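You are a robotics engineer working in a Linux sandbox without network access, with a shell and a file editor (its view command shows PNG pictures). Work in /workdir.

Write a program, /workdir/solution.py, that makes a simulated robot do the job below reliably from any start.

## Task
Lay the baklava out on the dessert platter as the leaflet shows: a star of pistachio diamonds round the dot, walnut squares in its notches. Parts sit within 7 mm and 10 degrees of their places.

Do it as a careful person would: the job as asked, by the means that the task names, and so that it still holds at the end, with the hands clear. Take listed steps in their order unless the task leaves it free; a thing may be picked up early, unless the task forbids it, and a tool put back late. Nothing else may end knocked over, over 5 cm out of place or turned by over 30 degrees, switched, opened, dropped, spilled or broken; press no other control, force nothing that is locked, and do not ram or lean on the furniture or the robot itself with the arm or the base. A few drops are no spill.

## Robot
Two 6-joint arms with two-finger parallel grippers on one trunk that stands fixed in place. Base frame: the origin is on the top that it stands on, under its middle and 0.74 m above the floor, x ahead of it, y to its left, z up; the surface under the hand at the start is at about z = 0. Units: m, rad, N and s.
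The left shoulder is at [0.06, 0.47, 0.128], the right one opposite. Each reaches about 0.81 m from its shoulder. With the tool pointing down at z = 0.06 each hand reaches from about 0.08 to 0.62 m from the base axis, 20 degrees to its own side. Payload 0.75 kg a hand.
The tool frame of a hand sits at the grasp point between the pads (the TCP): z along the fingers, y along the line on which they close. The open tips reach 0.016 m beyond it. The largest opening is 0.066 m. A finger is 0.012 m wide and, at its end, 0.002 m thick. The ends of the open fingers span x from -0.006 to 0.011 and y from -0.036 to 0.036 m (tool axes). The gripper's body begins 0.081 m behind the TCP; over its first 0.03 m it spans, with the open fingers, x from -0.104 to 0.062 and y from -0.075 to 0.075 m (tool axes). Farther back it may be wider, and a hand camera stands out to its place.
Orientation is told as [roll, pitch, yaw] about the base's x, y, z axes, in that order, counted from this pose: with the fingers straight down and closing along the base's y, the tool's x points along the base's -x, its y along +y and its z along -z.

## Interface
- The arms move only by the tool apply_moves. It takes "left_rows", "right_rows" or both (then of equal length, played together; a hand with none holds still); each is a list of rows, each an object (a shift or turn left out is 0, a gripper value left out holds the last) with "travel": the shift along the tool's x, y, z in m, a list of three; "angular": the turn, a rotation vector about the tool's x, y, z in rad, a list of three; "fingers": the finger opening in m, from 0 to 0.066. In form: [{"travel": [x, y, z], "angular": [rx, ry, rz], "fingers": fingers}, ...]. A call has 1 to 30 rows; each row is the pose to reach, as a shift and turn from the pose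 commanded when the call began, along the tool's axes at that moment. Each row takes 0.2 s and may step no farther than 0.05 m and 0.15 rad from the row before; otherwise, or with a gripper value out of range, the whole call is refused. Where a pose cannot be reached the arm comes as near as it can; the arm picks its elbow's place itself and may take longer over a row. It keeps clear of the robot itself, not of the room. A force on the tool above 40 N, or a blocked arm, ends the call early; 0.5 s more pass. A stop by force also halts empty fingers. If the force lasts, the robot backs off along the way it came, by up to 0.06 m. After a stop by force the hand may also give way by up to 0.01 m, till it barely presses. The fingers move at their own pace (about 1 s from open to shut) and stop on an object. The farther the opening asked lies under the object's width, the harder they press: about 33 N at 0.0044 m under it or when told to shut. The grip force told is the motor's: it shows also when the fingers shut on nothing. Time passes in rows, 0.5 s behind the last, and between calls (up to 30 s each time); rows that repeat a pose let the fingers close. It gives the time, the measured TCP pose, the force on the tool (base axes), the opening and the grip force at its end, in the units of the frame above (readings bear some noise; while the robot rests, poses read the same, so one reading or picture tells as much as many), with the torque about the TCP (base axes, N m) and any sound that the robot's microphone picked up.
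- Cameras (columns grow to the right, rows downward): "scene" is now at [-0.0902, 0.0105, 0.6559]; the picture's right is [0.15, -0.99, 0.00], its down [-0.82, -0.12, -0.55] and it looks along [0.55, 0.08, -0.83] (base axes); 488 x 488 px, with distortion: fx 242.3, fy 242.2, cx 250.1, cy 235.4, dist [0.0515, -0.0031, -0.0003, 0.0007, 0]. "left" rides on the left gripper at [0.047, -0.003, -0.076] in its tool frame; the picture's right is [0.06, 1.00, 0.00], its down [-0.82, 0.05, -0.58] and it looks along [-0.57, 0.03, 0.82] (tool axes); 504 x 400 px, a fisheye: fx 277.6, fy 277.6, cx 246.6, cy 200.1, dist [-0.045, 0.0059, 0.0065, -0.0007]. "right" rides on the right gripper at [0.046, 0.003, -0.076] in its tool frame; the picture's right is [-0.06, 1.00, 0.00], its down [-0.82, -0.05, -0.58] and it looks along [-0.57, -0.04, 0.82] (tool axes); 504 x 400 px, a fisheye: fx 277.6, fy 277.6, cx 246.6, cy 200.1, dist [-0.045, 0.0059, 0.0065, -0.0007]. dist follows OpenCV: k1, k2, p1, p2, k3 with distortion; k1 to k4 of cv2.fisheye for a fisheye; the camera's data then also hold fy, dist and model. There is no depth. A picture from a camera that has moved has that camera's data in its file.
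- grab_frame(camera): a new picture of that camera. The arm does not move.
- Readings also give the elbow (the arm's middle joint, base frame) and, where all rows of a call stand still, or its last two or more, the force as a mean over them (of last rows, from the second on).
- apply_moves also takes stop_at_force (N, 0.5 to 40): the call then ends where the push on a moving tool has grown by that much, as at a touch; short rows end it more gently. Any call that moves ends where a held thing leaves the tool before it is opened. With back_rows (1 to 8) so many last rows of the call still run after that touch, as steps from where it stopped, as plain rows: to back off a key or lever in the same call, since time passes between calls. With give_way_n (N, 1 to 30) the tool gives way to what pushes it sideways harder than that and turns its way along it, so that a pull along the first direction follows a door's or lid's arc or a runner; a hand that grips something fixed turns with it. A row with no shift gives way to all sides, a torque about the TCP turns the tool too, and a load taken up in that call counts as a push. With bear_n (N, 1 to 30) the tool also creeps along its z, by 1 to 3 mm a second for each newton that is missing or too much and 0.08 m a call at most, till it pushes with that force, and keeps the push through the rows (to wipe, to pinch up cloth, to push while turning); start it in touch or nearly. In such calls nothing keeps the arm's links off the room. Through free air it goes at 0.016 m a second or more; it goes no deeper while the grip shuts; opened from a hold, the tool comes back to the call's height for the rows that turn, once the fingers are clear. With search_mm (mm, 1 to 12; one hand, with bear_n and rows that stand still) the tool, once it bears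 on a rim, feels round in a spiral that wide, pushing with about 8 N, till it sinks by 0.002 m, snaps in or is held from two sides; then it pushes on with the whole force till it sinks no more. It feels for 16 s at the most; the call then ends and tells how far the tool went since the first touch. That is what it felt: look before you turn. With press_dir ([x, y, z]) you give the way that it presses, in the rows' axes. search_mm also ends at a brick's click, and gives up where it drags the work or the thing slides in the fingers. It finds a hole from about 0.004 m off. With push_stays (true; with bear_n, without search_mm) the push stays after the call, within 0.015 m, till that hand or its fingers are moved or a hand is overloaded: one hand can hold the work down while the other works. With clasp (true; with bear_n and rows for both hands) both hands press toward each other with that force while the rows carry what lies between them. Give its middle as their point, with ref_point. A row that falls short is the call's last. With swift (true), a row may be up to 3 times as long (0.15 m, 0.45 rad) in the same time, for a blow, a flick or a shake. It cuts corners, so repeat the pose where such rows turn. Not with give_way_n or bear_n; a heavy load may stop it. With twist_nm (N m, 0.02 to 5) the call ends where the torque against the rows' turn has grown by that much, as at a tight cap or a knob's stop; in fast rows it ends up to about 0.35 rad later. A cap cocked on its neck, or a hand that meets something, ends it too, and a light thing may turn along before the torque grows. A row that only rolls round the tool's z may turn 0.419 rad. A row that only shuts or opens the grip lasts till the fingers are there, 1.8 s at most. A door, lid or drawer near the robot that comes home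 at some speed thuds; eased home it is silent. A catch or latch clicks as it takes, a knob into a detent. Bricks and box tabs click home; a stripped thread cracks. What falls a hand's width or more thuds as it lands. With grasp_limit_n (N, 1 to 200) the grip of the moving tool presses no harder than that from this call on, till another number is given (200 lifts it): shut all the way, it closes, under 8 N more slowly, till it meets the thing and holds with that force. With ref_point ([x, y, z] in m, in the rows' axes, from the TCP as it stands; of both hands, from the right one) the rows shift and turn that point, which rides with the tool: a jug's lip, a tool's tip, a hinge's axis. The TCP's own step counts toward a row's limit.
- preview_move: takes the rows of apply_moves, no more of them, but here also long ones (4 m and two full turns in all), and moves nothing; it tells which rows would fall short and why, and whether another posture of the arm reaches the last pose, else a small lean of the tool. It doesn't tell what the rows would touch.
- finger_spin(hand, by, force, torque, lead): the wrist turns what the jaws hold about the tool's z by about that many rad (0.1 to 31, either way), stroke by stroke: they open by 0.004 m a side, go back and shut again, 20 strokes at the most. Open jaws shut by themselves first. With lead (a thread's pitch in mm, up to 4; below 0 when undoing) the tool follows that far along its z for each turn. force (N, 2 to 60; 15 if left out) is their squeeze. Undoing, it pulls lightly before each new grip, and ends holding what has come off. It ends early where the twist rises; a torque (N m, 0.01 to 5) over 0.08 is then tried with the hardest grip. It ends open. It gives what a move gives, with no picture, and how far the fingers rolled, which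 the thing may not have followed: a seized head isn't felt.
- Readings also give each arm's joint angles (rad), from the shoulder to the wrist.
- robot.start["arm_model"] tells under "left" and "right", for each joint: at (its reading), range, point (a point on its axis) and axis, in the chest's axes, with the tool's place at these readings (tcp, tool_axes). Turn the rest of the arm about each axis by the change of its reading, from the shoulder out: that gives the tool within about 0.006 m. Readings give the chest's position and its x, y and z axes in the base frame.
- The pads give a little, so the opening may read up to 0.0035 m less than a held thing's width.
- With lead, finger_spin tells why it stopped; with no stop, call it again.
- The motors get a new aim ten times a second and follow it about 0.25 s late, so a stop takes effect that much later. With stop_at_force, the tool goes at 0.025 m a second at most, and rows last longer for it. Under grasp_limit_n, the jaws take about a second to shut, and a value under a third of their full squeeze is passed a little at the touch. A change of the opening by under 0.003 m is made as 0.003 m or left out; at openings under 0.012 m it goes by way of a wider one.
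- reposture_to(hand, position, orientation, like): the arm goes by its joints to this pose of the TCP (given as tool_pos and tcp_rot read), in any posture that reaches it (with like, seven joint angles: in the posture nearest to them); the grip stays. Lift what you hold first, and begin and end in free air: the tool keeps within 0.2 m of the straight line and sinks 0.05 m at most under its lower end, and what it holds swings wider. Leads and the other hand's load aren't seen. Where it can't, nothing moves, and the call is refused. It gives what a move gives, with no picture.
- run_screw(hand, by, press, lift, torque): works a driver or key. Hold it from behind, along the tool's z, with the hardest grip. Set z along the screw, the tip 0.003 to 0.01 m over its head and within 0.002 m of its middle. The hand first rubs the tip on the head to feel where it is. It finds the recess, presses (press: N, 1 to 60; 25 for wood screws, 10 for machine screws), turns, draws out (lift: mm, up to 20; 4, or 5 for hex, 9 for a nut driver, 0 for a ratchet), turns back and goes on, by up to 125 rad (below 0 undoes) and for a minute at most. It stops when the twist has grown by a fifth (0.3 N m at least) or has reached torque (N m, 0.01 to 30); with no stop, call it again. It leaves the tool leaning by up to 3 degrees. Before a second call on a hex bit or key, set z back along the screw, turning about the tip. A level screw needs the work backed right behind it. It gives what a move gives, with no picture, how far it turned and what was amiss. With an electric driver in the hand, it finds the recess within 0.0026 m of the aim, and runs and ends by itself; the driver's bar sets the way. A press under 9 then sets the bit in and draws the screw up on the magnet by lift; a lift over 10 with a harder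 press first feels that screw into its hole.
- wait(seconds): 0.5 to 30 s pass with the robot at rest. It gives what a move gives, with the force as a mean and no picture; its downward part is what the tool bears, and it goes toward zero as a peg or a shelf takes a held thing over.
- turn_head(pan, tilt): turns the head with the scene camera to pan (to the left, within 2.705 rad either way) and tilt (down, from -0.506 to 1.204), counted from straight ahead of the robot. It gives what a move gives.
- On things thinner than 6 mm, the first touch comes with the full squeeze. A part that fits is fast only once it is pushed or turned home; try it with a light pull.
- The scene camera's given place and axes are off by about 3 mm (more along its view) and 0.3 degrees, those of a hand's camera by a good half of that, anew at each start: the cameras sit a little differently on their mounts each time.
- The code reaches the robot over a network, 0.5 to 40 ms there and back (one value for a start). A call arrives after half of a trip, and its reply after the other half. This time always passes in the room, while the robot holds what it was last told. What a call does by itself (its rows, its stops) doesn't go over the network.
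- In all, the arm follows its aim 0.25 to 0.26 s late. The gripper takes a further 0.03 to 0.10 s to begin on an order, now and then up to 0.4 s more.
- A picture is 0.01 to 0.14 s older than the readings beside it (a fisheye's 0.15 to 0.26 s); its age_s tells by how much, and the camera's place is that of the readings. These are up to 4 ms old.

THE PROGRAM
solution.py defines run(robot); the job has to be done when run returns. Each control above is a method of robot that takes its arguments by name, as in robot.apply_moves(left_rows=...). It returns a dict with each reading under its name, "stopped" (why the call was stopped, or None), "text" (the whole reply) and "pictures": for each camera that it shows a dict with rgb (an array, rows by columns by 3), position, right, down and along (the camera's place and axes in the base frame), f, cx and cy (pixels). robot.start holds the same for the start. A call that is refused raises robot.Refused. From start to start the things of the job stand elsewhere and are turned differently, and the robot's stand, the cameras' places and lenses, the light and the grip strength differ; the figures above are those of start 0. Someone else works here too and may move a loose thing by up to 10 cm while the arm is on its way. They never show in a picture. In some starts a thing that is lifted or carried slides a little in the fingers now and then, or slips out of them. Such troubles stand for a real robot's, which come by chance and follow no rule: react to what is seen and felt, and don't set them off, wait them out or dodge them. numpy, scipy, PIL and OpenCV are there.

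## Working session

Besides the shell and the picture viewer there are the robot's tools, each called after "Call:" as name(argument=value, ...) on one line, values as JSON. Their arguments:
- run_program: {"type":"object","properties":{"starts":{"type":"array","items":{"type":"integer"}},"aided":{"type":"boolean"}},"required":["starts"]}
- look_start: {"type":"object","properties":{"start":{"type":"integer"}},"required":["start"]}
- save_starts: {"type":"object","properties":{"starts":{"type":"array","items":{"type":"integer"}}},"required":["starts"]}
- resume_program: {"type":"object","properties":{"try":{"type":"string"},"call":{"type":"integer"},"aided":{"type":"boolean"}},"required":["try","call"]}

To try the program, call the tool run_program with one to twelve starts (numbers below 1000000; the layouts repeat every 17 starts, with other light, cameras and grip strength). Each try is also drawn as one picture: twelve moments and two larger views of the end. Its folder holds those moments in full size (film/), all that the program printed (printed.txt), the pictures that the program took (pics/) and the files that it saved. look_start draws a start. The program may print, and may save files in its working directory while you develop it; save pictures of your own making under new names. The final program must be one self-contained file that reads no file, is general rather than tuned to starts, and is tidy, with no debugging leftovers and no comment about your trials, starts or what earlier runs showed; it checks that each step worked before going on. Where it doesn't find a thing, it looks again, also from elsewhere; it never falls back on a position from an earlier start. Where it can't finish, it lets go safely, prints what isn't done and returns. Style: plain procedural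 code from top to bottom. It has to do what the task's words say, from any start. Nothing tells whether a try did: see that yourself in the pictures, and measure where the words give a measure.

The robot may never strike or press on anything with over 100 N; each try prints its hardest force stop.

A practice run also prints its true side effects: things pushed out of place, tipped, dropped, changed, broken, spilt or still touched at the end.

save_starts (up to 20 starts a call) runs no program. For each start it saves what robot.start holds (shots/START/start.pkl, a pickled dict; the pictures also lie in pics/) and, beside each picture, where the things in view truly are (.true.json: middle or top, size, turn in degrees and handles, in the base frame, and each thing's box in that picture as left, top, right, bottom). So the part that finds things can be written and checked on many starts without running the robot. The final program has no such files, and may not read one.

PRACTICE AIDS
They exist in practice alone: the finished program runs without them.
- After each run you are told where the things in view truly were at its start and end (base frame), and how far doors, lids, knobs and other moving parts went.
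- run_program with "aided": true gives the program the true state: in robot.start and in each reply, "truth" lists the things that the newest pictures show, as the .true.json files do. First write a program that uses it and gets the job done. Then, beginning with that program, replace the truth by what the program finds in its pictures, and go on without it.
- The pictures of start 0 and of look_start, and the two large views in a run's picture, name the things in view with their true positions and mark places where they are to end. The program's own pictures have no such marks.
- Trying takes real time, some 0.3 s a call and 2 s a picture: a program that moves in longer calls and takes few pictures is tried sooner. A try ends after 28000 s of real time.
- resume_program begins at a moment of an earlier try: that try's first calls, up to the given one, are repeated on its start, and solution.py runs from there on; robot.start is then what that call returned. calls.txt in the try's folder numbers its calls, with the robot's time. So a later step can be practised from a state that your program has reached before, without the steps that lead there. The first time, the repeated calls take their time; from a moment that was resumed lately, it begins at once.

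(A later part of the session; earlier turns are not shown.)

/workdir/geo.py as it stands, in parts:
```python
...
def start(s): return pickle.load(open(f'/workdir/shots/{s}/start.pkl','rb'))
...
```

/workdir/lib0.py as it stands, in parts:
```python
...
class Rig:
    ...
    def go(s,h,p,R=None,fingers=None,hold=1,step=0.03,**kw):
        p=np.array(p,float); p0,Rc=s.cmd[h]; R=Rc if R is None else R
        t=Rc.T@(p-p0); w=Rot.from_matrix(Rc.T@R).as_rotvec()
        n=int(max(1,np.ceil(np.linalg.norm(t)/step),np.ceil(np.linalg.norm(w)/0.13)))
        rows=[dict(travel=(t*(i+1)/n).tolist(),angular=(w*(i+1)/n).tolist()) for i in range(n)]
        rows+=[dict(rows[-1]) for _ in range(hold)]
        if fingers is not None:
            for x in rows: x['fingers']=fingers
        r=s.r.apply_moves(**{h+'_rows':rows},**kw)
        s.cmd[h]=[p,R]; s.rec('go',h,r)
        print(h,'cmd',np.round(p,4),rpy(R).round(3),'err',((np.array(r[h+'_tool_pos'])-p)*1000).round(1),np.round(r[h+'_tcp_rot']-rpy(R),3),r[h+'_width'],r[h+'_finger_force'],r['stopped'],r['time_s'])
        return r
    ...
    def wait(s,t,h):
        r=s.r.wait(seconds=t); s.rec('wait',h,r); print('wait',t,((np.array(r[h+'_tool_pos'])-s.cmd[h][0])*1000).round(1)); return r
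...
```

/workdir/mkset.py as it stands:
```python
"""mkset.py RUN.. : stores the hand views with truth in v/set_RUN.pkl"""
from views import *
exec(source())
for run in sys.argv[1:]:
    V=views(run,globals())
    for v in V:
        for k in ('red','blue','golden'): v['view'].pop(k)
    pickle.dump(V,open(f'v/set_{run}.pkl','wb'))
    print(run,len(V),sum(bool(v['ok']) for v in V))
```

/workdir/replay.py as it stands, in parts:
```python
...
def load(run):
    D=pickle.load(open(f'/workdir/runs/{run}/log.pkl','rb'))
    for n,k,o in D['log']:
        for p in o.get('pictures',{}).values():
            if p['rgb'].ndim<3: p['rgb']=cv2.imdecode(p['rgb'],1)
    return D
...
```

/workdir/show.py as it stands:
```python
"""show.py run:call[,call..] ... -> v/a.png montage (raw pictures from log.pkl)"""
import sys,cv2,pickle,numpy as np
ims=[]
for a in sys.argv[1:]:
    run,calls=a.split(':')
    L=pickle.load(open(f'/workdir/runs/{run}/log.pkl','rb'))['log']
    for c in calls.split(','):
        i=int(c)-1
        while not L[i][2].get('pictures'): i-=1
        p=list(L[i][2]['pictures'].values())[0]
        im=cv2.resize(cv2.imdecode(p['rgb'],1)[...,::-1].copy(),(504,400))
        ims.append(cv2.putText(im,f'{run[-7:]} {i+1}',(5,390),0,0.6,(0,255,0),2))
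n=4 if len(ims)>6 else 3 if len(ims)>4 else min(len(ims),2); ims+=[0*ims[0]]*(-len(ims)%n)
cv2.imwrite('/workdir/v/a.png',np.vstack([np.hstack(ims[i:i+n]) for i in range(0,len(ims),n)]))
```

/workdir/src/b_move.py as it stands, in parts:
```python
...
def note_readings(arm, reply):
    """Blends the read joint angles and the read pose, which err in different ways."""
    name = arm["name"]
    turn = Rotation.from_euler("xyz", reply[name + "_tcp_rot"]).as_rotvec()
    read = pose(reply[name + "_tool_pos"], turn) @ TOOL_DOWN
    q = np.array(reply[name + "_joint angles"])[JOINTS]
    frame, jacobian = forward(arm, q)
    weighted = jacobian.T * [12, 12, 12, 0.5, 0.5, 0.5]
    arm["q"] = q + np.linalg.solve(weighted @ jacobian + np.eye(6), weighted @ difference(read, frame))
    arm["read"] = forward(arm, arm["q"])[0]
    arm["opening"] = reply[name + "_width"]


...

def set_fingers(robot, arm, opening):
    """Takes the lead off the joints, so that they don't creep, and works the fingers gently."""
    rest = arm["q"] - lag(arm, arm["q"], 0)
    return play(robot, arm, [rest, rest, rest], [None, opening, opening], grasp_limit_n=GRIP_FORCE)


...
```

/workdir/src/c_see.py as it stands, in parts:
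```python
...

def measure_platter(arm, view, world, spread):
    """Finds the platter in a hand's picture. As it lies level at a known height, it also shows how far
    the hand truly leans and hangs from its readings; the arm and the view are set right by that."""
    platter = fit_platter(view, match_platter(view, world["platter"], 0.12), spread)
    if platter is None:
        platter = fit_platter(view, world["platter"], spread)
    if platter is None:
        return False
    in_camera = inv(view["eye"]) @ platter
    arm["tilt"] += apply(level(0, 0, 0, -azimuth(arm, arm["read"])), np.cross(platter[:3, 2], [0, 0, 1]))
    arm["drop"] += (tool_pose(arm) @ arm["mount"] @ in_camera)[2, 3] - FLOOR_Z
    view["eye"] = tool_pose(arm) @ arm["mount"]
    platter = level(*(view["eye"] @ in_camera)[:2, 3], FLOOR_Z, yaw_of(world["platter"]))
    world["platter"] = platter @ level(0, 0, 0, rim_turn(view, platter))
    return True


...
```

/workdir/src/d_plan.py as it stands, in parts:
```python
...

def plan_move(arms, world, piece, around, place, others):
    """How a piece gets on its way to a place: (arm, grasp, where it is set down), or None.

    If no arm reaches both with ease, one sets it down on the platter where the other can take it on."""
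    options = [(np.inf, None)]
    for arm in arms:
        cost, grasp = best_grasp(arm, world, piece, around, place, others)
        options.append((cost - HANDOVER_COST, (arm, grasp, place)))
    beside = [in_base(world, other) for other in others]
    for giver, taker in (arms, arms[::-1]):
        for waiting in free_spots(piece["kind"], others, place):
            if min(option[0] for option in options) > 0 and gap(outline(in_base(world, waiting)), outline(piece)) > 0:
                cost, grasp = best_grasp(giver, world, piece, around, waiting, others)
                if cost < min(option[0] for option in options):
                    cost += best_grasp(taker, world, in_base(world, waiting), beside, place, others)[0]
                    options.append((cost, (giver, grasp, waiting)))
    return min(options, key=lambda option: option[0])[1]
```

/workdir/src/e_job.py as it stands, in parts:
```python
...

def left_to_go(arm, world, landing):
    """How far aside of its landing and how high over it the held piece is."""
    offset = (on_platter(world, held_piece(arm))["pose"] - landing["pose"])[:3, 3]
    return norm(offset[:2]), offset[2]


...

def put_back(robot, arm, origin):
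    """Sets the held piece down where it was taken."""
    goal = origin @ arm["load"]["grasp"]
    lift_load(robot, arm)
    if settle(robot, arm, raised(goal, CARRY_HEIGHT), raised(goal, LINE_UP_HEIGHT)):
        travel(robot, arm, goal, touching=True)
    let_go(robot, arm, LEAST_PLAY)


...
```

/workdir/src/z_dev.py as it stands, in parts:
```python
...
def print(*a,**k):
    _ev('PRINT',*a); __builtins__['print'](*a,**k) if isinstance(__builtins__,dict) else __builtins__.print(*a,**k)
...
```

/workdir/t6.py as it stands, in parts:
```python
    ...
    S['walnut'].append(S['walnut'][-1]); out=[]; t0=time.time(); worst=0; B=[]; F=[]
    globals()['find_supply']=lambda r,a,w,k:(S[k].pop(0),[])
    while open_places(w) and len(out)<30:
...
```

Call:
run_program(starts=[1,0,16,5], aided=true)

```text
start 1: the program ran to its end; ended at 846 s after 505 calls; force stops 0; side effects: none; picture: runs/008_start1/film.png
truly, at the start (base frame, m): dessert platter middle [0.292, -0.044, 0.008], turned 89.0 degrees; pistachio baklava middle [0.212, 0.322, 0.018], turned -93.0 degrees; pistachio baklava middle [0.202, 0.217, 0.018], turned -95.0 degrees; pistachio baklava middle [0.283, 0.319, 0.018], turned -98.0 degrees; pistachio baklava middle [0.278, 0.209, 0.018], turned -96.0 degrees; pistachio baklava middle [0.36, 0.314, 0.018], turned -90.0 degrees; pistachio baklava middle [0.351, 0.205, 0.018], turned -94.0 degrees; pistachio baklava middle [0.43, 0.309, 0.018], turned -93.0 degrees; pistachio baklava middle [0.427, 0.203, 0.018], turned -98.0 degrees; walnut baklava middle [0.239, -0.304, 0.018], turned -96.0 degrees; walnut baklava middle [0.235, -0.387, 0.018], turned -98.0 degrees; walnut baklava middle [0.31, -0.308, 0.018], turned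 -93.0 degrees; walnut baklava middle [0.306, -0.389, 0.018], turned -95.0 degrees; walnut baklava middle [0.385, -0.312, 0.018], turned -97.0 degrees; walnut baklava middle [0.381, -0.394, 0.018], turned -90.0 degrees; walnut baklava middle [0.459, -0.314, 0.018], turned -90.0 degrees
truly, at the end (base frame, m): dessert platter middle [0.292, -0.044, 0.008], turned 89.0 degrees; pistachio baklava middle [0.327, -0.012, 0.022], turned 44.0 degrees; pistachio baklava middle [0.26, -0.075, 0.022], turned -136.0 degrees; pistachio baklava middle [0.326, -0.073, 0.022], turned -45.0 degrees; pistachio baklava middle [0.292, -0.09, 0.022], turned -91.0 degrees; pistachio baklava middle [0.292, 0.001, 0.022], turned -90.0 degrees; pistachio baklava middle [0.246, -0.038, 0.022], turned -179.0 degrees; pistachio baklava middle [0.26, -0.012, 0.022], turned 136.0 degrees; pistachio baklava middle [0.336, -0.047, 0.022], turned -1.0 degrees; walnut baklava middle [0.368, -0.013, 0.022], turned 157.0 degrees; walnut baklava middle [0.235, -0.387, 0.018], turned -98.0 degrees; walnut baklava middle [0.257, 0.031, 0.022], turned -25.0 degrees; walnut baklava middle [0.325, 0.032, 0.022], turned 112.0 degrees; walnut baklava middle [0.214, -0.074, 0.022], turned -23.0 degrees; walnut baklava middle [0.217, -0.011, 0.022], turned -67.0 degrees; walnut baklava middle [0.321, -0.121, 0.022], turned -114.0 degrees
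no supply
calls 505 pics 187 sim 845.6 cpu 116 stops []
n=13 blobs [] yaw -0.4 p135:1.1/3 p226:1.0/1 p273:5.5/1 p322:5.8/1 p358:2.4/3 p44:1.2/1 p89:1.6/2 w115:4.7/1 w157:2.4/2 w203:3.5/0 w23:3.8/0 w293:3.7/1 w67:4.6/1

start 0: the program ran to its end; ended at 707 s after 422 calls; force stops 0; side effects: none; picture: runs/008_start0/film.png
truly, at the start (base frame, m): dessert platter middle [0.293, 0.056, 0.008], turned 4.0 degrees; pistachio baklava middle [0.273, 0.431, 0.018], turned -91.0 degrees; pistachio baklava middle [0.268, 0.326, 0.018], turned -92.0 degrees; pistachio baklava middle [0.344, 0.432, 0.018], turned -96.0 degrees; pistachio baklava middle [0.345, 0.322, 0.018], turned -94.0 degrees; pistachio baklava middle [0.422, 0.43, 0.018], turned -87.0 degrees; pistachio baklava middle [0.418, 0.321, 0.018], turned -91.0 degrees; pistachio baklava middle [0.492, 0.427, 0.018], turned -91.0 degrees; pistachio baklava middle [0.494, 0.321, 0.018], turned -96.0 degrees; walnut baklava middle [0.179, -0.181, 0.018], turned -101.0 degrees; walnut baklava middle [0.166, -0.263, 0.018], turned -103.0 degrees; walnut baklava middle [0.248, -0.192, 0.018], turned -98.0 degrees; walnut baklava middle [0.237, -0.272, 0.018], turned -100.0 degrees; walnut baklava middle [0.323, -0.203, 0.018], turned -102.0 degrees; walnut baklava middle [0.311, -0.284, 0.018], turned -96.0 degrees; walnut baklava middle [0.396, -0.212, 0.018], turned -96.0 degrees
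truly, at the end (base frame, m): dessert platter middle [0.293, 0.056, 0.008], turned 4.0 degrees; pistachio baklava middle [0.325, 0.089, 0.022], turned -132.0 degrees; pistachio baklava middle [0.297, 0.014, 0.022], turned -86.0 degrees; pistachio baklava middle [0.289, 0.1, 0.022], turned -87.0 degrees; pistachio baklava middle [0.34, 0.059, 0.022], turned -177.0 degrees; pistachio baklava middle [0.268, 0.02, 0.022], turned -129.0 degrees; pistachio baklava middle [0.246, 0.05, 0.022], turned -177.0 degrees; pistachio baklava middle [0.327, 0.023, 0.022], turned 138.0 degrees; pistachio baklava middle [0.259, 0.082, 0.022], turned -39.0 degrees; walnut baklava middle [0.179, -0.181, 0.018], turned -101.0 degrees; walnut baklava middle [0.166, -0.263, 0.018], turned -103.0 degrees; walnut baklava middle [0.259, 0.129, 0.022], turned -18.0 degrees; walnut baklava middle [0.237, -0.272, 0.018], turned -100.0 degrees; walnut baklava middle [0.366, 0.09, 0.022], turned -20.0 degrees; walnut baklava middle [0.311, -0.284, 0.018], turned -96.0 degrees; walnut baklava middle [0.22, 0.019, 0.022], turned -108.0 degrees
no supply
calls 422 pics 147 sim 707.4 cpu 93 stops [(87, 'stopped in row 10 (left hand): the held ')]
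n=9 blobs [[-33.9, -37.6], [38.0, -5.2]] yaw 2.0 p139:4.9/4 p183:2.5/1 p274:2.8/1 p314:4.1/3 p40:4.1/3 p90:1.0/1 w111:1.8/1 w205:4.6/1 w21:2.5/1

start 16: the program ran to its end; ended at 737 s after 421 calls; force stops 0; side effects: none; picture: runs/008_start16/film.png
truly, at the start (base frame, m): dessert platter middle [0.341, -0.053, 0.008], turned -88.0 degrees; pistachio baklava middle [0.185, 0.309, 0.018], turned -92.0 degrees; pistachio baklava middle [0.178, 0.204, 0.018], turned -93.0 degrees; pistachio baklava middle [0.255, 0.308, 0.018], turned -96.0 degrees; pistachio baklava middle [0.254, 0.198, 0.018], turned -95.0 degrees; pistachio baklava middle [0.333, 0.305, 0.018], turned -88.0 degrees; pistachio baklava middle [0.327, 0.196, 0.018], turned -92.0 degrees; pistachio baklava middle [0.403, 0.302, 0.018], turned -91.0 degrees; pistachio baklava middle [0.403, 0.196, 0.018], turned -96.0 degrees; walnut baklava middle [0.277, -0.287, 0.018], turned -102.0 degrees; walnut baklava middle [0.264, -0.37, 0.018], turned -104.0 degrees; walnut baklava middle [0.347, -0.299, 0.018], turned -99.0 degrees; walnut baklava middle [0.334, -0.379, 0.018], turned -101.0 degrees; walnut baklava middle [0.421, -0.312, 0.018], turned -103.0 degrees; walnut baklava middle [0.408, -0.393, 0.018], turned -96.0 degrees; walnut baklava middle [0.494, -0.322, 0.018], turned -96.0 degrees
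truly, at the end (base frame, m): dessert platter middle [0.341, -0.053, 0.008], turned -88.0 degrees; pistachio baklava middle [0.305, -0.023, 0.022], turned -43.0 degrees; pistachio baklava middle [0.338, -0.007, 0.022], turned -89.0 degrees; pistachio baklava middle [0.374, -0.024, 0.022], turned -134.0 degrees; pistachio baklava middle [0.384, -0.054, 0.022], turned -179.0 degrees; pistachio baklava middle [0.311, -0.086, 0.022], turned -133.0 degrees; pistachio baklava middle [0.342, -0.099, 0.022], turned -89.0 degrees; pistachio baklava middle [0.376, -0.082, 0.022], turned -42.0 degrees; pistachio baklava middle [0.295, -0.056, 0.022], turned 2.0 degrees; walnut baklava middle [0.308, 0.023, 0.022], turned 160.0 degrees; walnut baklava middle [0.264, -0.37, 0.018], turned -104.0 degrees; walnut baklava middle [0.417, -0.019, 0.022], turned 69.0 degrees; walnut baklava middle [0.368, 0.023, 0.022], turned -66.0 degrees; walnut baklava middle [0.265, -0.087, 0.022], turned -20.0 degrees; walnut baklava middle [0.408, -0.393, 0.018], turned -96.0 degrees; walnut baklava middle [0.373, -0.127, 0.022], turned -111.0 degrees
no supply
calls 421 pics 155 sim 737.2 cpu 95 stops []
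n=11 blobs [[34.0, 11.5]] yaw 3.0 p137:5.3/2 p180:0.7/0 p225:5.0/2 p271:5.3/0 p321:5.5/1 p91:0.9/1 w111:3.5/3 w202:3.9/1 w22:6.0/0 w293:2.1/2 w68:2.2/1

start 5: the program ran to its end; ended at 892 s after 535 calls; force stops 0; side effects: none; picture: runs/008_start5/film.png
truly, at the start (base frame, m): dessert platter middle [0.391, 0.106, 0.008], turned -90.0 degrees; pistachio baklava middle [0.286, 0.473, 0.018], turned -86.0 degrees; pistachio baklava middle [0.289, 0.368, 0.018], turned -88.0 degrees; pistachio baklava middle [0.357, 0.479, 0.018], turned -91.0 degrees; pistachio baklava middle [0.366, 0.369, 0.018], turned -89.0 degrees; pistachio baklava middle [0.434, 0.484, 0.018], turned -83.0 degrees; pistachio baklava middle [0.439, 0.374, 0.018], turned -87.0 degrees; pistachio baklava middle [0.505, 0.487, 0.018], turned -86.0 degrees; pistachio baklava middle [0.514, 0.381, 0.018], turned -91.0 degrees; walnut baklava middle [0.28, -0.147, 0.018], turned -104.0 degrees; walnut baklava middle [0.263, -0.229, 0.018], turned -106.0 degrees; walnut baklava middle [0.349, -0.162, 0.018], turned -102.0 degrees; walnut baklava middle [0.333, -0.242, 0.018], turned -103.0 degrees; walnut baklava middle [0.423, -0.177, 0.018], turned -105.0 degrees; walnut baklava middle [0.406, -0.258, 0.018], turned -99.0 degrees; walnut baklava middle [0.495, -0.19, 0.018], turned -99.0 degrees
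truly, at the end (base frame, m): dessert platter middle [0.391, 0.106, 0.008], turned -90.0 degrees; pistachio baklava middle [0.426, 0.137, 0.022], turned -136.0 degrees; pistachio baklava middle [0.438, 0.104, 0.022], turned 0.0 degrees; pistachio baklava middle [0.423, 0.073, 0.022], turned 134.0 degrees; pistachio baklava middle [0.346, 0.106, 0.022], turned 179.0 degrees; pistachio baklava middle [0.36, 0.075, 0.022], turned 45.0 degrees; pistachio baklava middle [0.399, 0.055, 0.022], turned -91.0 degrees; pistachio baklava middle [0.361, 0.138, 0.022], turned -46.0 degrees; pistachio baklava middle [0.396, 0.148, 0.022], turned -92.0 degrees; walnut baklava middle [0.468, 0.138, 0.022], turned -23.0 degrees; walnut baklava middle [0.263, -0.229, 0.018], turned -106.0 degrees; walnut baklava middle [0.361, 0.182, 0.022], turned 157.0 degrees; walnut baklava middle [0.355, 0.019, 0.022], turned -111.0 degrees; walnut baklava middle [0.313, 0.076, 0.022], turned -113.0 degrees; walnut baklava middle [0.406, -0.258, 0.018], turned -99.0 degrees; walnut baklava middle [0.426, 0.029, 0.022], turned -24.0 degrees
no supply
calls 535 pics 196 sim 891.7 cpu 115 stops [(104, 'stopped in row 18 (left hand): the held '), (480, 'stopped in row 6 (left hand): the held t'), (520, 'stopped in row 4 (left hand): the held t')]
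n=11 blobs [[23.6, -67.3]] yaw 0.9 p133:2.3/1 p181:3.6/1 p226:2.0/1 p314:1.1/0 p358:4.8/2 p43:3.8/1 p84:4.8/0 w113:2.5/0 w201:5.2/0 w22:4.0/0 w247:16.0/44
```

```bash
cd /workdir && (python3 mkset.py 008_start1 008_start0 > v/o1.txt & python3 mkset.py 008_start16 008_start5 > v/o2.txt; wait); cat > sm.py <<'EOF'
"""sm.py RUN [from [to]] : one line per cycle"""
import sys,re
a=int(sys.argv[2]) if len(sys.argv)>2 else 0; b=int(sys.argv[3]) if len(sys.argv)>3 else 10**6
out=''; prev={}
for l in open(f'/workdir/runs/{sys.argv[1]}/events.txt'):
    p=l.split(None,2)
    if not p or not p[0].isdigit() or not a<=int(p[0])<=b: continue
    i,n,t=int(p[0]),p[1],(p[2].strip() if len(p)>2 else '')
    if n=='survey':
        m=re.match(r'(\w+) n=(\d+) blobs (\[.*\]) yaw \S+ ?(.*)',t)
        cur={}
        for x in m[4].split():
            k,v=x.split(':'); cur[(k[0],round(int(k[1:])/22.5)%16)]=(x,float(v.split('/')[0]),int(k[1:]))
        ch=[('+' if k not in prev else '')+v[0] for k,v in cur.items() if k not in prev or abs(prev[k][1]-v[1])>1.3 or abs((prev[k][2]-v[2]+180)%360-180)>2]+['-'+v[0] for k,v in prev.items() if k not in cur]
        prev=cur; print(out+f" | {i} n={m[2]} {' '.join(ch)} {m[3] if m[3]!='[]' else ''}{'' if m[1]=='True' else ' FALSE'}"); out=''
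    elif n=='plan_move': out+=' '+re.sub(r'place \[(\S+), (\S+), \S+\]',r'(\1,\2)',t).replace('lean ','').replace(' direct','').replace('left ','L').replace('right ','R').split(' [')[0]
    elif n=='pick': out+=' pick'+('' if t=='True' else ' FAIL')+f'@{i}'
    elif n=='hover': out+=' H'+re.sub(r'shift \[.*\] |body |inger |epth ','',t)
    elif n=='left_to_go': s=' '+t.replace(' ','^'); out+='' if out.endswith(s) else s
    elif n=='lower': out+='' if t=='True' else ' LOWERFAIL'
    elif n=='follow' and t=='None': out+=' nofollow'
    elif n=='measure_platter' and 'False' in t: out+=' noplatter'
    elif n in('recover','put_back','PRINT'): out+=f' {n.upper()}@{i}'
    elif n=='find_supply' and 'None' in t: out+=' NOSUPPLY'
print(out)
EOF
python3 sm.py 008_start1; python3 sm.py 008_start16
```

```text
 | 10 n=0  
 L-16 (-0.0,-42.7) pick@22 3.9^42.8 H20.0 f20.0 d6.9 1.0^13.7 1.3^0.9 | 32 n=1 +p272:3.5/0 
 L0 (-42.7,0.0) pick@41 2.0^42.3 1.2^42.1 H10.5 f20.0 d4.7 1.8^13.4 1.6^-0.8 0.9^11.2 0.4^-0.2 | 60 n=2 +p180:1.0/0 
 L-8 (42.7,0.0) pick@68 3.9^42.3 H5.1 f20.0 d5.4 1.4^11.1 1.4^-0.1 | 78 n=3 +p359:0.8/0 
 L0 (0.0,42.7) pick@87 2.4^43.5 H6.9 f20.0 d5.8 1.0^14.2 0.6^-0.1 | 97 n=4 +p90:1.4/0 
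 L0 (30.2,-30.2) via pick@105 3.1^44.9 H3.8 f13.1 d6.4 0.8^12.6 0.8^0.2 | 115 n=5 +p157:44.8/68 
 R0 (30.2,-30.2) pick@122 9.3^41.6 H3.1 f2.5 d5.4 0.7^12.2 0.6^1.5 | 132 n=5 +p318:3.5/1 -p157:44.8/68 
 L0 (-30.2,-30.2) pick@144 | 152 n=3 -p318:3.5/1 -p359:1.1/0 [[66.6, 1.6]]
 1.0^44.4 H18.1 f20.0 d6.1 1.2^14.7 1.1^-0.0 | 162 n=6 +p158:60.1/66 +p316:3.8/3 +p360:2.1/1 
 R0 (-30.2,-30.2) pick@169 9.7^41.5 H3.8 f3.1 d4.9 1.5^13.3 1.3^1.4 | 179 n=6 +p227:3.1/1 -p158:60.1/66 
 L0 (30.2,30.2) pick@189 11.2^43.1 2.8^44.7 H2.8 f2.6 d6.8 1.0^15.2 1.4^1.9 | 203 n=7 p226:1.7/1 p318:2.6/1 p357:3.9/3 +p43:2.9/2 
 L0 (-30.2,30.2) pick@212 2.2^43.2 H3.6 f2.6 d7.2 0.2^13.5 0.4^1.6 | 222 n=8 +p137:2.6/3 
 R0 (-30.1,72.6) pick@232 | 241 n=4 -p137:2.6/3 -p355:3.5/2 -p43:2.6/2 -p90:0.9/1 [[-47.6, 41.6]]
 1.3^44.2 H20.0 f20.0 d5.4 0.8^11.3 1.0^-0.2 | 253 n=9 +p140:4.1/0 +p358:2.0/4 +p43:2.9/3 +p88:5.1/1 +w114:1.7/0 
 R0 (72.6,30.1) pick@262 2.6^43.6 H2.9 f2.6 d6.9 0.9^12.7 0.9^-0.1 | 272 n=10 p271:2.8/3 p358:3.4/4 +w23:3.3/1 
 R0 (-72.6,-30.1) pick@280 1.9^42.0 H3.0 f2.5 d6.1 0.5^11.4 2.0^-0.1 1.2^11.6 0.2^0.4 | 298 n=11 +w202:4.0/0 
 R0 (30.1,-72.6) pick@306 1.5^44.8 H2.8 f2.2 d8.7 1.4^11.8 0.5^0.7 | 316 n=12 p271:0.4/1 p322:5.7/1 +w292:3.5/1 
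 R0 (30.1,72.6) pick@325 2.1^41.8 1.5^43.7 H2.6 f2.0 d7.5 1.8^12.8 1.3^1.3 | 344 n=13 p44:8.8/0 +w67:4.5/1 
 R0 (30.2,30.2) pick@353 1.6^38.3 H2.4 f2.0 d2.0 0.6^12.1 0.9^3.0 0.8^2.8 | 365 n=13 p41:6.2/1 
 R0 (30.2,30.2) pick@375 1.7^39.5 2.2^43.7 H2.3 f1.5 d5.5 2.4^14.0 1.1^3.8 2.9^5.1 1.1^9.6 0.8^3.8 0.5^3.7 | 401 n=13 p45:2.9/2 p87:5.6/4 
 R0 (-72.6,30.1) pick@409 3.4^44.8 H3.0 f2.5 d9.2 0.6^10.6 1.7^2.3 1.4^2.1 | 425 n=14 p185:6.3/0 p227:3.4/2 p273:6.1/0 p44:5.9/3 +w157:1.5/1 
 R0 (-42.7,0.0) pick FAIL@438 | 444 n=13 p136:1.5/2 p225:0.9/1 p42:3.6/1 -p185:6.3/0 [[-48.7, 0.3]]
 R0 (0.0,42.7) pick@460 4.4^32.2 H3.0 f2.9 d0.1 2.3^3.3 0.6^1.5 | 475 n=13 p44:1.2/1 p89:1.6/2 w115:4.7/1 
 NOSUPPLY PRINT@504
 | 10 n=0  
 L0 (-0.0,-42.7) via pick@21 2.9^41.9 H20.0 f20.0 d5.8 1.7^13.3 1.0^-0.0 | 34 n=1 +p157:44.8/68 
 R0 (-0.0,-42.7) pick@41 10.8^40.1 H20.0 f20.0 d4.4 1.8^12.2 0.3^-0.1 | 52 n=1 +p269:3.2/1 -p157:44.8/68 
 L0 (42.7,0.0) via pick@61 6.2^46.0 H20.0 f20.0 d4.5 1.4^8.0 0.3^-0.3 | 71 n=2 +p157:59.6/68 
 R0 (42.7,0.0) pick@80 10.7^38.7 H10.9 f20.0 d4.5 0.9^13.4 0.5^-0.2 | 90 n=2 +p359:1.4/1 -p157:59.6/68 
 L-8 (-42.7,0.0) pick@101 2.7^38.5 H5.2 f20.0 d4.2 1.3^11.5 0.4^-0.6 | 111 n=3 +p180:2.4/0 
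 L0 (0.0,42.7) pick@121 2.8^42.3 H6.9 f20.0 d5.4 0.9^13.9 1.1^-0.3 | 131 n=4 +p92:1.7/1 
 L0 (-30.2,-30.2) via pick@140 4.2^41.1 H16.1 f20.0 d5.8 1.4^10.6 1.4^-1.2 | 150 n=5 +p157:60.1/68 
 R0 (-30.2,-30.2) pick@158 10.7^43.4 H4.4 f2.6 d6.4 1.8^14.2 0.2^1.3 | 171 n=5 +p225:3.4/1 p271:2.8/0 -p157:60.1/68 
 L0 (30.2,-30.2) via pick@180 6.7^38.9 H16.3 f20.0 d5.4 2.2^10.3 1.1^-1.2 | 191 n=6 +p157:60.5/68 p223:1.9/2 p270:4.2/1 
 R0 (30.2,-30.2) pick@199 8.4^43.9 H2.9 f2.5 d8.7 1.9^13.6 0.2^3.3 0.5^3.4 0.7^9.5 1.4^3.4 2.3^2.9 1.4^10.4 0.8^1.3 | 226 n=6 +p318:3.4/0 -p157:60.5/68 
 L-8 (30.2,30.2) pick@235 3.8^44.4 H2.9 f2.5 d7.4 1.8^13.1 0.5^3.5 0.4^3.3 0.5^9.2 1.8^-0.5 | 253 n=7 p358:1.2/2 +p42:2.9/0 p93:3.1/0 
 L0 (-30.2,30.2) pick@262 2.2^40.8 H2.6 f2.1 d6.5 1.6^13.1 0.8^1.7 | 275 n=8 +p135:3.5/0 
 R0 (-30.1,72.6) pick@285 2.9^43.5 H2.6 f1.7 d6.7 0.6^10.8 0.6^0.1 | 295 n=9 p137:5.7/2 p91:1.7/0 +w111:3.6/3 
 R0 (72.6,30.1) pick@304 4.3^44.1 0.9^42.1 H1.9 f1.2 d7.5 1.3^4.4 1.0^3.0 0.9^0.5 | 319 n=10 p138:2.4/2 p355:3.6/1 +w22:5.6/0 
 R0 (-72.6,-30.1) pick@328 2.4^43.0 3.6^41.5 1.4^41.5 H2.6 f0.8 d6.6 0.6^12.8 1.1^0.4 | 346 n=11 p180:0.5/0 +w202:3.9/1 
 R0 (30.1,-72.6) pick@355 4.0^41.8 H2.9 f2.5 d6.7 1.0^12.4 1.3^0.6 | 369 n=12 p225:4.8/2 p272:5.4/1 p320:3.5/1 p41:4.4/0 +w292:2.1/1 
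 R-8 (30.1,72.6) pick@377 1.7^42.7 H4.8 f2.8 d6.6 0.5^11.8 0.5^0.2 | 391 n=11 p137:5.3/2 p321:5.5/1 +w68:2.2/1 -p357:4.0/3 -p41:4.4/0 [[34.0, 11.5]]
 NOSUPPLY PRINT@420
```

```bash
cd /workdir && cat > mv.py <<'EOF'
"""mv.py RUN : true movements of standing pieces on the platter, with the events at that call"""
import pickle,sys,numpy as np,collections
run=sys.argv[1]; L=pickle.load(open(f'/workdir/runs/{run}/log.pkl','rb'))['log']
E=collections.defaultdict(list)
for l in open(f'/workdir/runs/{run}/events.txt'):
    p=l.split(None,2)
    if p and p[0].isdigit(): E[int(p[0])].append(l.strip())
known=[]; P=None; th=float(sys.argv[2]) if len(sys.argv)>2 else 1.5
for i,(n,k,o) in enumerate(L):
    T=o.get('truth',[]); P=([t for t in T if t['name']=='dessert platter'] or [P])[0]
    if P is None: continue
    hand=[h for h in ('left','right') if k.get(h+'_rows')]
    out=[]
    for t in T:
        if 'baklava' not in t['name']: continue
        c=np.array(t['centre']); r=c[:2]-P['centre'][:2]
        if np.hypot(*r)>0.13: continue
        if hand and o[hand[0]+'_width']<0.0425 and np.linalg.norm(np.array(o[hand[0]+'_tool_pos'][:2])-c[:2])<0.015 and (o[hand[0]+'_finger_force']>1): known=[q for q in known if np.linalg.norm(q[0][:2]-c[:2])>0.02]; known.append([c,t['yaw']]); continue
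        m=[q for q in known if np.linalg.norm(q[0][:2]-c[:2])<0.02]
        if not m: known.append([c,t['yaw']]); continue
        d=(c-m[0][0])*1000
        if np.linalg.norm(d)>th and hand:
            a=np.arctan2(r[1],r[0]); out.append(f"{t['name'][0]}{np.degrees(a)%360:.0f} out {d[:2]@[np.cos(a),np.sin(a)]:.0f} tan {d[:2]@[-np.sin(a),np.cos(a)]:.0f} z {d[2]:.0f} yaw {t['yaw']-m[0][1]:.0f} tilt {t['tilt']}")
        if hand: m[0][0]=c; m[0][1]=t['yaw']
    if out:
        e=[x for x in E[i+1] if 'travel' in x or 'set_fing' in x]; e=e[0].split(None,1)[1] if e else ''
        import re; e=re.sub(r'goal \[\S+ \S+ (\S+)\]',r'z \1',e); e=re.sub(r' rot.*| True| at .*','',e)
        print(i+1,e,'::','; '.join(out))
EOF
python3 mv.py 008_start1; echo; python3 mv.py 008_start16
```

```text
200 set_fingers 0.0313 -> 0.031 :: p356 out 1 tan -2 z 0 yaw 0 tilt 0
234 travel right z 84.9 err [0.4, 0.5, -0.2] :: p89 out -10 tan -17 z -42 yaw -149 tilt 0
238 travel right z 206.6 err [-0.4, 0.7, 0.1] :: p224 out 7 tan -13 z -163 yaw -109 tilt 0
240 travel right z 206.6 err [0.9, -1.2, -1.1] :: p316 out 9 tan 18 z -164 yaw -64 tilt 0
242 travel right z 86.4 err [0.4, 0.2, 1.5] :: p224 out 9 tan 15 z -162 yaw -63 tilt 0
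248 set_fingers 0.0501 -> 0.0502 :: p86 out -1 tan -2 z 0 yaw -1 tilt 0
269 set_fingers 0.0470 -> 0.0474 :: p353 out -1 tan -2 z 0 yaw -1 tilt 0
313 set_fingers 0.0449 -> 0.0444 :: p320 out -1 tan 3 z 0 yaw 1 tilt 0; p356 out 1 tan 2 z 0 yaw 1 tilt 0
418 set_fingers 0.0449 -> 0.0444 :: p184 out -2 tan 3 z 0 yaw -359 tilt 0
434 travel right z 46.8 err [-0.3, 3.4, 3.6] :: p181 out 1 tan -2 z 0 yaw 358 tilt 0
435 travel right z 46.8 err [0.7, 0.9, 3.6] :: p224 out -0 tan 1 z -1 yaw 0 tilt 3
436 set_fingers 0.0000 -> 0.0 :: p135 out 1 tan -2 z 0 yaw 1 tilt 0
459 set_fingers 0.0000 -> 0.028 :: p43 out 0 tan -1 z 1 yaw 1 tilt 0
470 set_fingers 0.0317 -> 0.032 :: w115 out 4 tan 3 z 0 yaw -2 tilt 0

49 set_fingers 0.0368 -> 0.037 :: p270 out 0 tan 0 z -2 yaw 0 tilt 0
250 set_fingers 0.0317 -> 0.0321 :: p96 out 1 tan 2 z 0 yaw 0 tilt 0
272 set_fingers 0.0314 -> 0.0311 :: p94 out 1 tan -2 z 0 yaw 0 tilt 0; p184 out 0 tan 2 z 0 yaw 0 tilt 0
292 set_fingers 0.0449 -> 0.0443 :: p140 out -1 tan 2 z 0 yaw 1 tilt 0
316 set_fingers 0.0446 -> 0.0443 :: p359 out -1 tan -2 z 0 yaw -1 tilt 0
339 set_fingers 0.0446 -> 0.0443 :: p228 out -1 tan 2 z 0 yaw 1 tilt 0
362 set_fingers 0.0449 -> 0.0446 :: p320 out -1 tan 2 z 0 yaw 0 tilt 0
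384 set_fingers 0.0459 -> 0.0456 :: p41 out -1 tan -2 z 0 yaw -1 tilt 0
```

```bash
cd /workdir && python3 - <<'EOF'
import pickle,numpy as np
for run,calls in (('008_start1',(129,176,200,219,269,295,313,418)),('008_start16',(250,272,292,316,339,362,384))):
    L=pickle.load(open(f'runs/{run}/log.pkl','rb'))['log']
    for c in calls:
        n,k,o=L[c-1]; h=[h for h in ('left','right') if k.get(h+'_rows')]
        if not h: print(c,n); continue
        h=h[0]; j=c-2
        while 'time_s' not in L[j][2]: j-=1
        b=L[j][2]
        print(run[4:],c,h[0],'shift',((np.array(o[h+'_tool_pos'])-b[h+'_tool_pos'])*1000).round(1),'rot',np.degrees(np.array(o[h+'_tcp_rot'])-b[h+'_tcp_rot']).round(1),b[h+'_width'],'->',round(k[h+'_rows'][-1].get('fingers',0),4),o[h+'_width'],'F',b[h+'_finger_force'],o[h+'_finger_force'],'dt',round(o['time_s']-b['time_s'],1))
EOF
python3 show.py 008_start1:310,312,316 008_start16:359,361,365
```

```text
start1 129 r shift [-0.1 -0.2  0.1] rot [0.1 0.  0. ] 0.0278 -> 0.0311 0.0308 F 3.8 0.0 dt 1.4
start1 176 r shift [-0.3  0.2  0. ] rot [ 0.1  0.  -0.2] 0.0284 -> 0.0317 0.0312 F 2.3 0.0 dt 1.4
start1 200 l shift [ 0.4 -0.9 -0.2] rot [0.2 0.1 0.1] 0.028 -> 0.0313 0.031 F 3.5 0.2 dt 1.4
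start1 219 l shift [-0.5 -0.3  0. ] rot [-0.1 -0.1  0. ] 0.028 -> 0.0313 0.0312 F 2.7 0.0 dt 1.4
start1 269 r shift [-0.8 -0.7  0. ] rot [-0.2  0.   0.1] 0.0414 -> 0.047 0.0474 F 3.0 0.0 dt 1.5
start1 295 r shift [31.2 -1.4  1. ] rot [-2.2 -0.7 45.8] 0.066 -> 0.066 0.066 F 0.0 0.1 dt 4.1
start1 313 r shift [0.  0.3 0.2] rot [ 0.1  0.1 -0.1] 0.0416 -> 0.0449 0.0444 F 2.4 0.0 dt 1.3
start1 418 r shift [-0.2 -0.8  0.7] rot [-0.2  0.2  0. ] 0.0416 -> 0.0449 0.0444 F 3.0 0.1 dt 1.3
start16 250 l shift [-0.4 -0.3 -2.7] rot [0. 0. 0.] 0.0281 -> 0.0317 0.0321 F 3.4 0.1 dt 1.5
start16 272 l shift [ 0.3 -0.2 -0.7] rot [-0.1 -0.2  0.1] 0.0281 -> 0.0314 0.0311 F 3.7 0.0 dt 1.5
start16 292 r shift [ 0.2  0.5 -0.1] rot [0.2 0.1 0. ] 0.0416 -> 0.0449 0.0443 F 3.9 0.0 dt 1.4
start16 316 r shift [ 0.1 -0.6  0.2] rot [0.1 0.2 0.1] 0.0413 -> 0.0446 0.0443 F 3.5 0.1 dt 1.4
start16 339 r shift [ 0.8  1.  -0.2] rot [-0.2 -0.3  0. ] 0.0413 -> 0.0446 0.0443 F 3.8 0.1 dt 1.4
start16 362 r shift [-0.7 -0.5  0.3] rot [-0.3  0.1  0. ] 0.0416 -> 0.0449 0.0446 F 3.0 0.0 dt 1.4
start16 384 r shift [-0.3 -0.4  0.3] rot [-0.1  0.1  0.1] 0.0413 -> 0.0459 0.0456 F 3.6 0.1 dt 1.6
```

View /workdir/v/a.png

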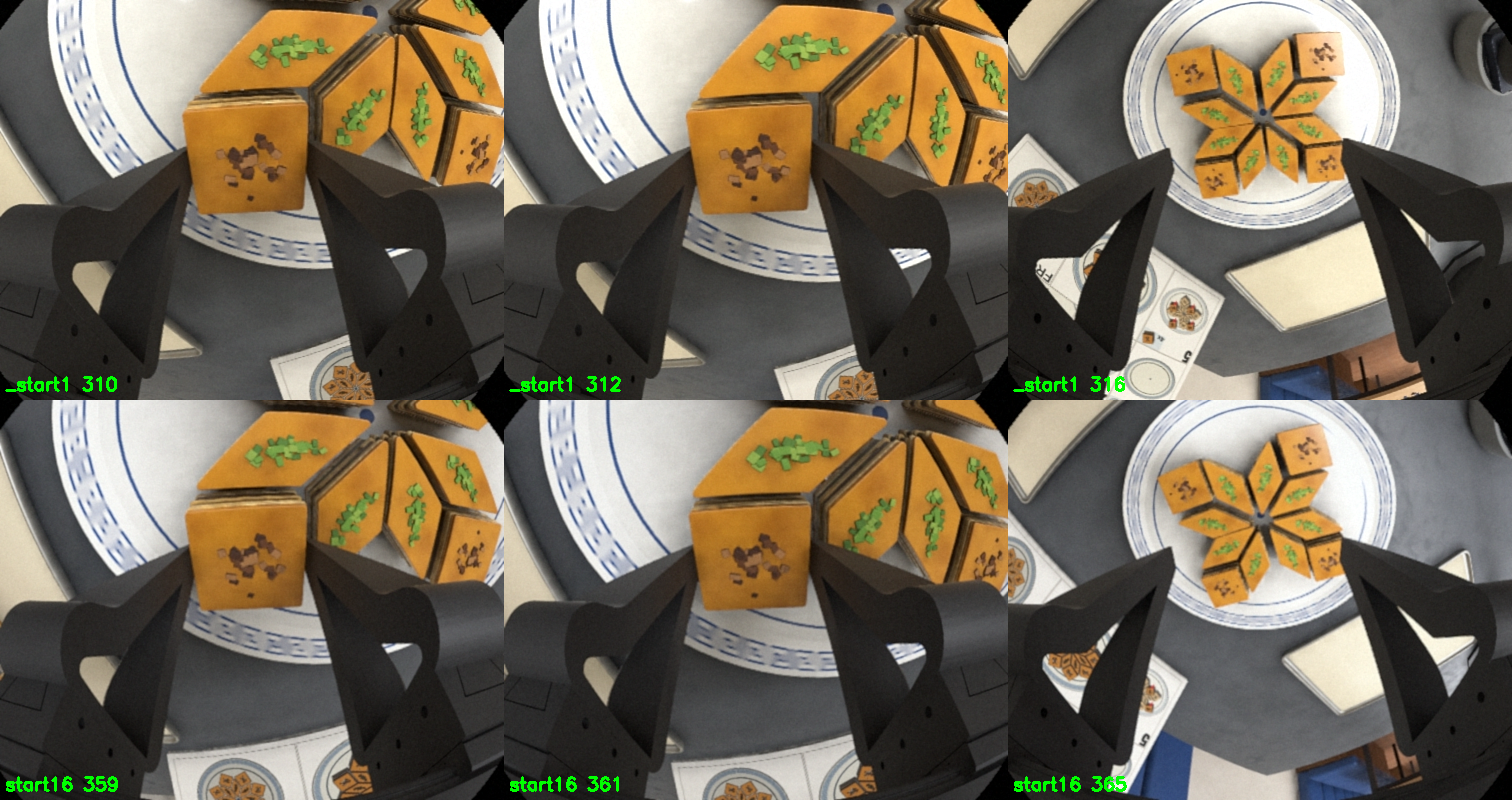

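```bash
cd /workdir && cat > solution.py <<'EOF'
import pickle,cv2,numpy as np
def run(robot):
    L=[]
    def grab(tag):
        o=robot.grab_frame(camera='right'); p=o['pictures']['right']; L.append((tag,p))
    def go(tag,rows,**k):
        o=robot.apply_moves(right_rows=rows,**k); grab(tag+' now')
        o2=robot.wait(seconds=0.5); grab(tag)
        print(tag,o['time_s'],o['right_width'],o['right_finger_force'],o2['right_width'],o2['right_finger_force'],o2['right_tool_pos'],o['stopped'])
    w=robot.start['right_width']; print(w,robot.start['time_s']); grab('start')
    for tag,d,lim in (('+0.8 l3',0.0008,3),('+1.6 l3',0.0016,3),('+3.3 l1',0.0033,1),('+3.3 l5',0.0033,5),('+3.3 l3',0.0033,3)):
        go(tag,[{'fingers':w+d,'travel':[0,0,-0.0002]}],grasp_limit_n=lim)
        go('shut',[{'fingers':0.0,'travel':[0,0,0.0002]},{'fingers':0.0,'travel':[0,0,0.0002]}]*3,grasp_limit_n=3)
    pickle.dump(L,open('probe.pkl','wb'))
EOF
awk '$1>=309 && $1<=313' runs/008_start1/events.txt | cut -c1-120; python3 sm.py 008_start0; python3 sm.py 008_start5
```

```text
309 travel right True goal [319.4, -116.7, 52.4] err [-0.6, 1.1, 0.0] rot [-0.0, -0.1, 0.1] w 0.0416 t 527.5
310 follow s 0.81 [315.1, -113.9, 45.5] moved [0.1, 0.0, -0.2] rot [0.1, -0.6, 0.3] n [-0.7, -0.1]
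310 measure_platter right True [287.0, -38.1, 8.0] yaw -1.2 tilt [-1.6, 2.8] drop 0.5
310 left_to_go 1.4 11.8
311 travel right True goal [319.7, -116.8, 39.5] err [-0.5, 0.6, 1.8] rot [0.1, -0.3, 0.3] w 0.0416 t 529.0
312 follow s 0.91 [315.5, -114.7, 34.3] moved [0.0, -0.2, -0.1] rot [-0.1, -0.4, -0.2] n [-0.7, -0.0]
312 measure_platter right True [286.9, -38.1, 8.0] yaw -1.2 tilt [-1.5, 2.8] drop 0.5
312 left_to_go 0.5 0.7
312 left_to_go 0.5 0.7
312 lower True
313 set_fingers 0.0449 -> 0.0444 at [319.2, -115.8, 41.5]
 | 10 n=0  
 L0 (-0.0,-42.7) pick@21 3.9^42.5 H20.0 f20.0 d6.0 0.3^12.9 noplatter 2.5^-0.7 1.4^9.9 noplatter 2.0^-1.2 | 35 n=1 +p269:0.8/0 
 L0 (-42.7,0.0) pick@44 2.9^40.3 H7.4 f20.0 d5.8 0.4^13.7 0.2^0.0 | 54 n=2 +p180:1.7/1 
 L0 (42.7,0.0) pick@65 2.8^43.6 H5.5 f20.0 d5.8 1.7^11.8 1.3^-0.7 | 78 n=3 +p0:1.4/0 
 L0 (0.0,42.7) pick@86 RECOVER@89 HNone | 91 n=3  
 L0 (0.0,42.7) pick@102 1.8^39.8 H4.5 f20.0 d4.1 1.4^12.6 1.2^-0.1 | 112 n=4 +p91:1.0/0 
 L0 (-30.2,-30.2) pick@121 5.0^41.6 H3.0 f2.6 d5.7 2.4^12.5 0.3^1.5 | 134 n=5 +p228:4.5/2 
 L0 (30.2,-30.2) pick@142 3.6^38.6 H3.7 f2.6 d5.6 1.8^13.1 0.4^1.0 | 155 n=6 +p316:2.2/1 p360:0.1/2 
 L0 (30.2,30.2) pick@166 1.4^42.4 H3.2 f2.5 d7.1 1.7^14.6 1.1^2.2 1.3^1.9 | 179 n=7 p359:2.3/2 +p41:3.9/2 
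 L0 (-30.2,30.2) pick@190 4.2^40.2 H3.0 f2.5 d4.1 1.8^10.6 3.5^2.9 4.3^2.6 1.8^12.4 1.0^2.2 1.2^2.3 | 214 n=8 +p135:0.8/1 p185:5.1/3 
 R0 (-30.1,72.6) via pick@227 9.0^39.9 H4.7 f10.9 d7.1 0.8^13.7 0.9^1.2 | 241 n=9 p228:5.8/1 +w249:16.6/45 
 L0 (-30.1,72.6) pick@250 12.5^44.1 H3.9 f2.6 d7.6 1.7^11.8 0.9^0.1 | 261 n=9 p139:2.7/3 p185:6.0/3 p227:3.0/1 +w111:2.4/1 -w249:16.6/45 
 R0 (72.6,30.1) via pick@270 10.1^40.8 H4.5 f11.5 d7.1 1.7^11.4 1.0^1.0 | 282 n=10 p139:4.8/4 p228:5.7/0 p357:3.9/3 +w248:17.1/45 
 L0 (72.6,30.1) pick@291 | 299 n=1 -p139:4.8/4 -p185:5.5/3 -p228:5.7/0 -p271:0.9/1 -p317:2.8/2 -p357:3.9/3 -p40:4.1/2 -p90:1.1/1 -w248:17.1/45 [[3.3, 54.0], [42.2, 42.1]]
 4.2^42.3 H20.0 f20.0 d7.2 0.3^13.4 1.7^2.7 2.6^0.3 1.8^12.5 1.1^0.4 | 316 n=10 +p139:3.2/3 +p184:5.2/2 +p227:3.1/1 +p270:1.4/2 +p316:1.7/0 +p353:6.3/3 +p42:2.3/2 +p91:1.4/0 +w21:2.6/2 
 L0 (42.7,0.0) pick FAIL@329 | 331 n=10 p311:8.7/1 +p348:10.6/1 p41:3.9/0 -p353:6.3/3 
 L0 (42.7,0.0) pick@342 3.2^39.4 H5.4 f2.5 d3.3 2.3^10.1 0.4^2.4 0.4^2.5 | 357 n=10 +p356:4.7/1 -p348:10.6/1 
 L0 (30.2,-30.2) pick@366 3.6^38.0 H2.5 f1.5 d4.0 2.0^13.5 0.7^0.9 | 377 n=10 p312:5.4/1 p360:2.9/1 
 R0 (-72.6,-30.1) pick@386 | 394 n=2 -p139:2.9/2 -p227:2.8/1 -p269:1.0/1 -p312:5.4/1 -p360:2.9/1 -p42:4.3/1 -p92:1.4/0 -w21:2.8/0 [[-41.7, -40.4]]
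 2.9^43.3 H2.8 f18.3 d6.8 1.2^10.9 0.3^1.1 | 408 n=9 +p139:4.9/4 p183:2.5/1 +p274:2.8/1 +p314:4.1/3 +p40:4.1/3 +p90:1.0/1 +w205:4.6/1 +w21:2.5/1 [[-33.9, -37.6], [38.0, -5.2]]
 NOSUPPLY PRINT@421
 | 10 n=0  
 L0 (-0.0,-42.7) pick@26 3.0^38.8 H20.0 f20.0 d4.6 2.4^12.4 1.6^0.0 | 37 n=1 +p268:2.3/1 
 L0 (42.7,0.0) pick@45 2.1^42.5 H9.4 f20.0 d5.7 1.2^11.6 0.8^-0.5 | 55 n=2 +p1:1.8/1 
 L0 (-42.7,0.0) pick@63 3.8^41.4 H5.2 f20.0 d6.2 1.8^15.4 0.4^-0.6 | 74 n=3 +p180:2.2/1 
 L0 (0.0,42.7) pick@83 0.9^41.7 H5.9 f20.0 d5.2 1.0^12.4 0.3^0.6 | 93 n=4 +p90:1.1/0 
 L0 (30.2,-30.2) pick@103 RECOVER@106 HNone | 108 n=5  
 L0 (30.2,-30.2) pick@114 2.0^40.1 H5.5 f2.6 d5.0 2.4^14.3 1.7^0.7 0.9^13.5 1.1^0.9 | 131 n=5 +p312:3.5/1 p3:3.2/0 
 L0 (-30.2,-30.2) pick@140 2.5^40.9 H3.7 f2.5 d6.7 1.3^12.3 0.5^1.7 | 150 n=6 +p227:3.5/1 
 L0 (-30.2,30.2) pick@159 2.2^41.8 H3.7 f2.6 d6.2 0.6^14.3 0.3^2.4 0.5^2.1 | 171 n=7 +p134:1.5/1 p183:3.6/1 
 L0 (30.2,30.2) pick@180 3.5^43.0 2.3^40.8 2.9^43.6 1.0^41.8 HNone | 197 n=5 -p313:3.7/0 -p3:3.1/1 [[62.1, 3.7]]
 1.2^43.9 H6.6 f2.5 d5.7 0.9^12.4 1.7^4.8 2.2^2.0 0.5^10.9 1.9^1.9 | 213 n=8 +p0:3.5/1 +p312:3.4/1 +p42:4.1/1 
 R-8 (-30.1,72.6) via pick@225 5.8^41.9 H4.2 f11.8 d5.9 1.7^13.3 0.6^1.9 | 236 n=9 p0:4.9/2 p228:5.3/0 +w248:14.0/44 
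 L0 (-30.1,72.6) pick@244 8.8^41.8 H4.3 f2.6 d6.4 1.2^12.1 0.4^-0.0 | 254 n=9 p0:3.4/0 p227:3.9/1 p83:5.1/1 +w112:2.5/0 -w248:14.0/44 
 R-8 (72.6,30.1) via pick@263 6.9^42.4 H4.1 f11.7 d6.2 2.5^14.7 1.7^1.9 5.0^9.6 6.4^1.1 0.8^11.0 3.0^2.9 4.6^1.5 LOWERFAIL | 288 n=2 p268:10.9/1 -p0:3.4/0 -p133:1.8/1 -p183:3.4/1 -p227:3.9/1 -p313:4.2/0 -p42:4.1/2 -p83:5.1/1 [[-61.5, -4.6], [-48.6, -45.9]]
 1.2^43.0 H2.8 f10.0 d7.5 1.3^13.6 2.3^-0.2 2.6^12.7 0.9^0.7 | 304 n=10 +p0:4.9/2 +p133:2.7/3 +p184:5.0/1 +p228:5.2/0 p271:3.9/2 +p313:4.2/1 +p41:3.8/3 +p85:4.1/3 +w247:18.2/45 
 L0 (72.6,30.1) pick@311 9.4^41.2 H2.1 f0.3 d5.5 0.5^11.7 0.6^0.7 | 321 n=10 p183:3.4/1 +w22:4.3/1 -w247:18.2/45 
 R-16 (-72.6,-30.1) pick@330 7.3^43.5 H2.2 f1.9 d5.8 0.6^14.5 1.1^1.5 | 342 n=11 p181:1.2/1 p226:6.7/2 +w202:4.8/0 
 L0 (-30.2,-30.2) pick@353 6.1^41.4 H3.4 f2.6 d5.0 1.0^10.6 1.6^0.3 | 363 n=11 p184:5.0/0 p227:2.6/1 
 R-16 (30.1,-72.6) pick@373 4.3^44.0 H2.0 f0.4 d7.6 1.9^14.1 2.0^1.8 1.5^12.0 0.8^2.9 1.6^2.6 | 395 n=12 p227:5.8/3 p271:4.8/2 p39:4.8/3 +w295:5.3/1 
 L0 (-42.7,0.0) pick@407 5.3^38.2 H3.4 f4.9 d2.3 0.8^12.8 1.4^1.7 | 417 n=12 p182:3.2/2 p227:2.7/2 p269:2.6/2 p42:3.8/1 
 R-8 (30.1,72.6) via pick@428 7.7^43.0 H3.9 f11.1 d6.8 2.0^14.4 0.3^1.8 | 439 n=13 p135:3.3/2 p227:6.4/2 p270:5.1/3 +w248:15.0/44 
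 L0 (-30.2,-30.2) pick@449 4.7^38.0 3.1^43.8 H3.1 f2.8 d3.5 1.0^13.2 0.2^2.9 0.2^3.1 0.8^11.5 0.2^3.1 0.0^3.2 | 472 n=13 p227:1.6/0 p271:7.0/2 
 L0 (-0.0,-42.7) RECOVER@482 pick FAIL@482 | 486 n=13 p275:7.1/3 p312:3.1/1 
 L0 (42.7,0.0) pick@494 1.3^35.5 H4.7 f2.6 d0.9 1.9^13.1 0.9^3.0 0.9^2.9 | 509 n=13 p358:3.9/1 w294:6.0/0 
 L0 (-0.0,-42.7) RECOVER@522 pick FAIL@522 | 528 n=11 p314:1.1/0 -p275:6.8/3 -w294:6.0/0 [[23.6, -67.3]]
 NOSUPPLY PRINT@534
```

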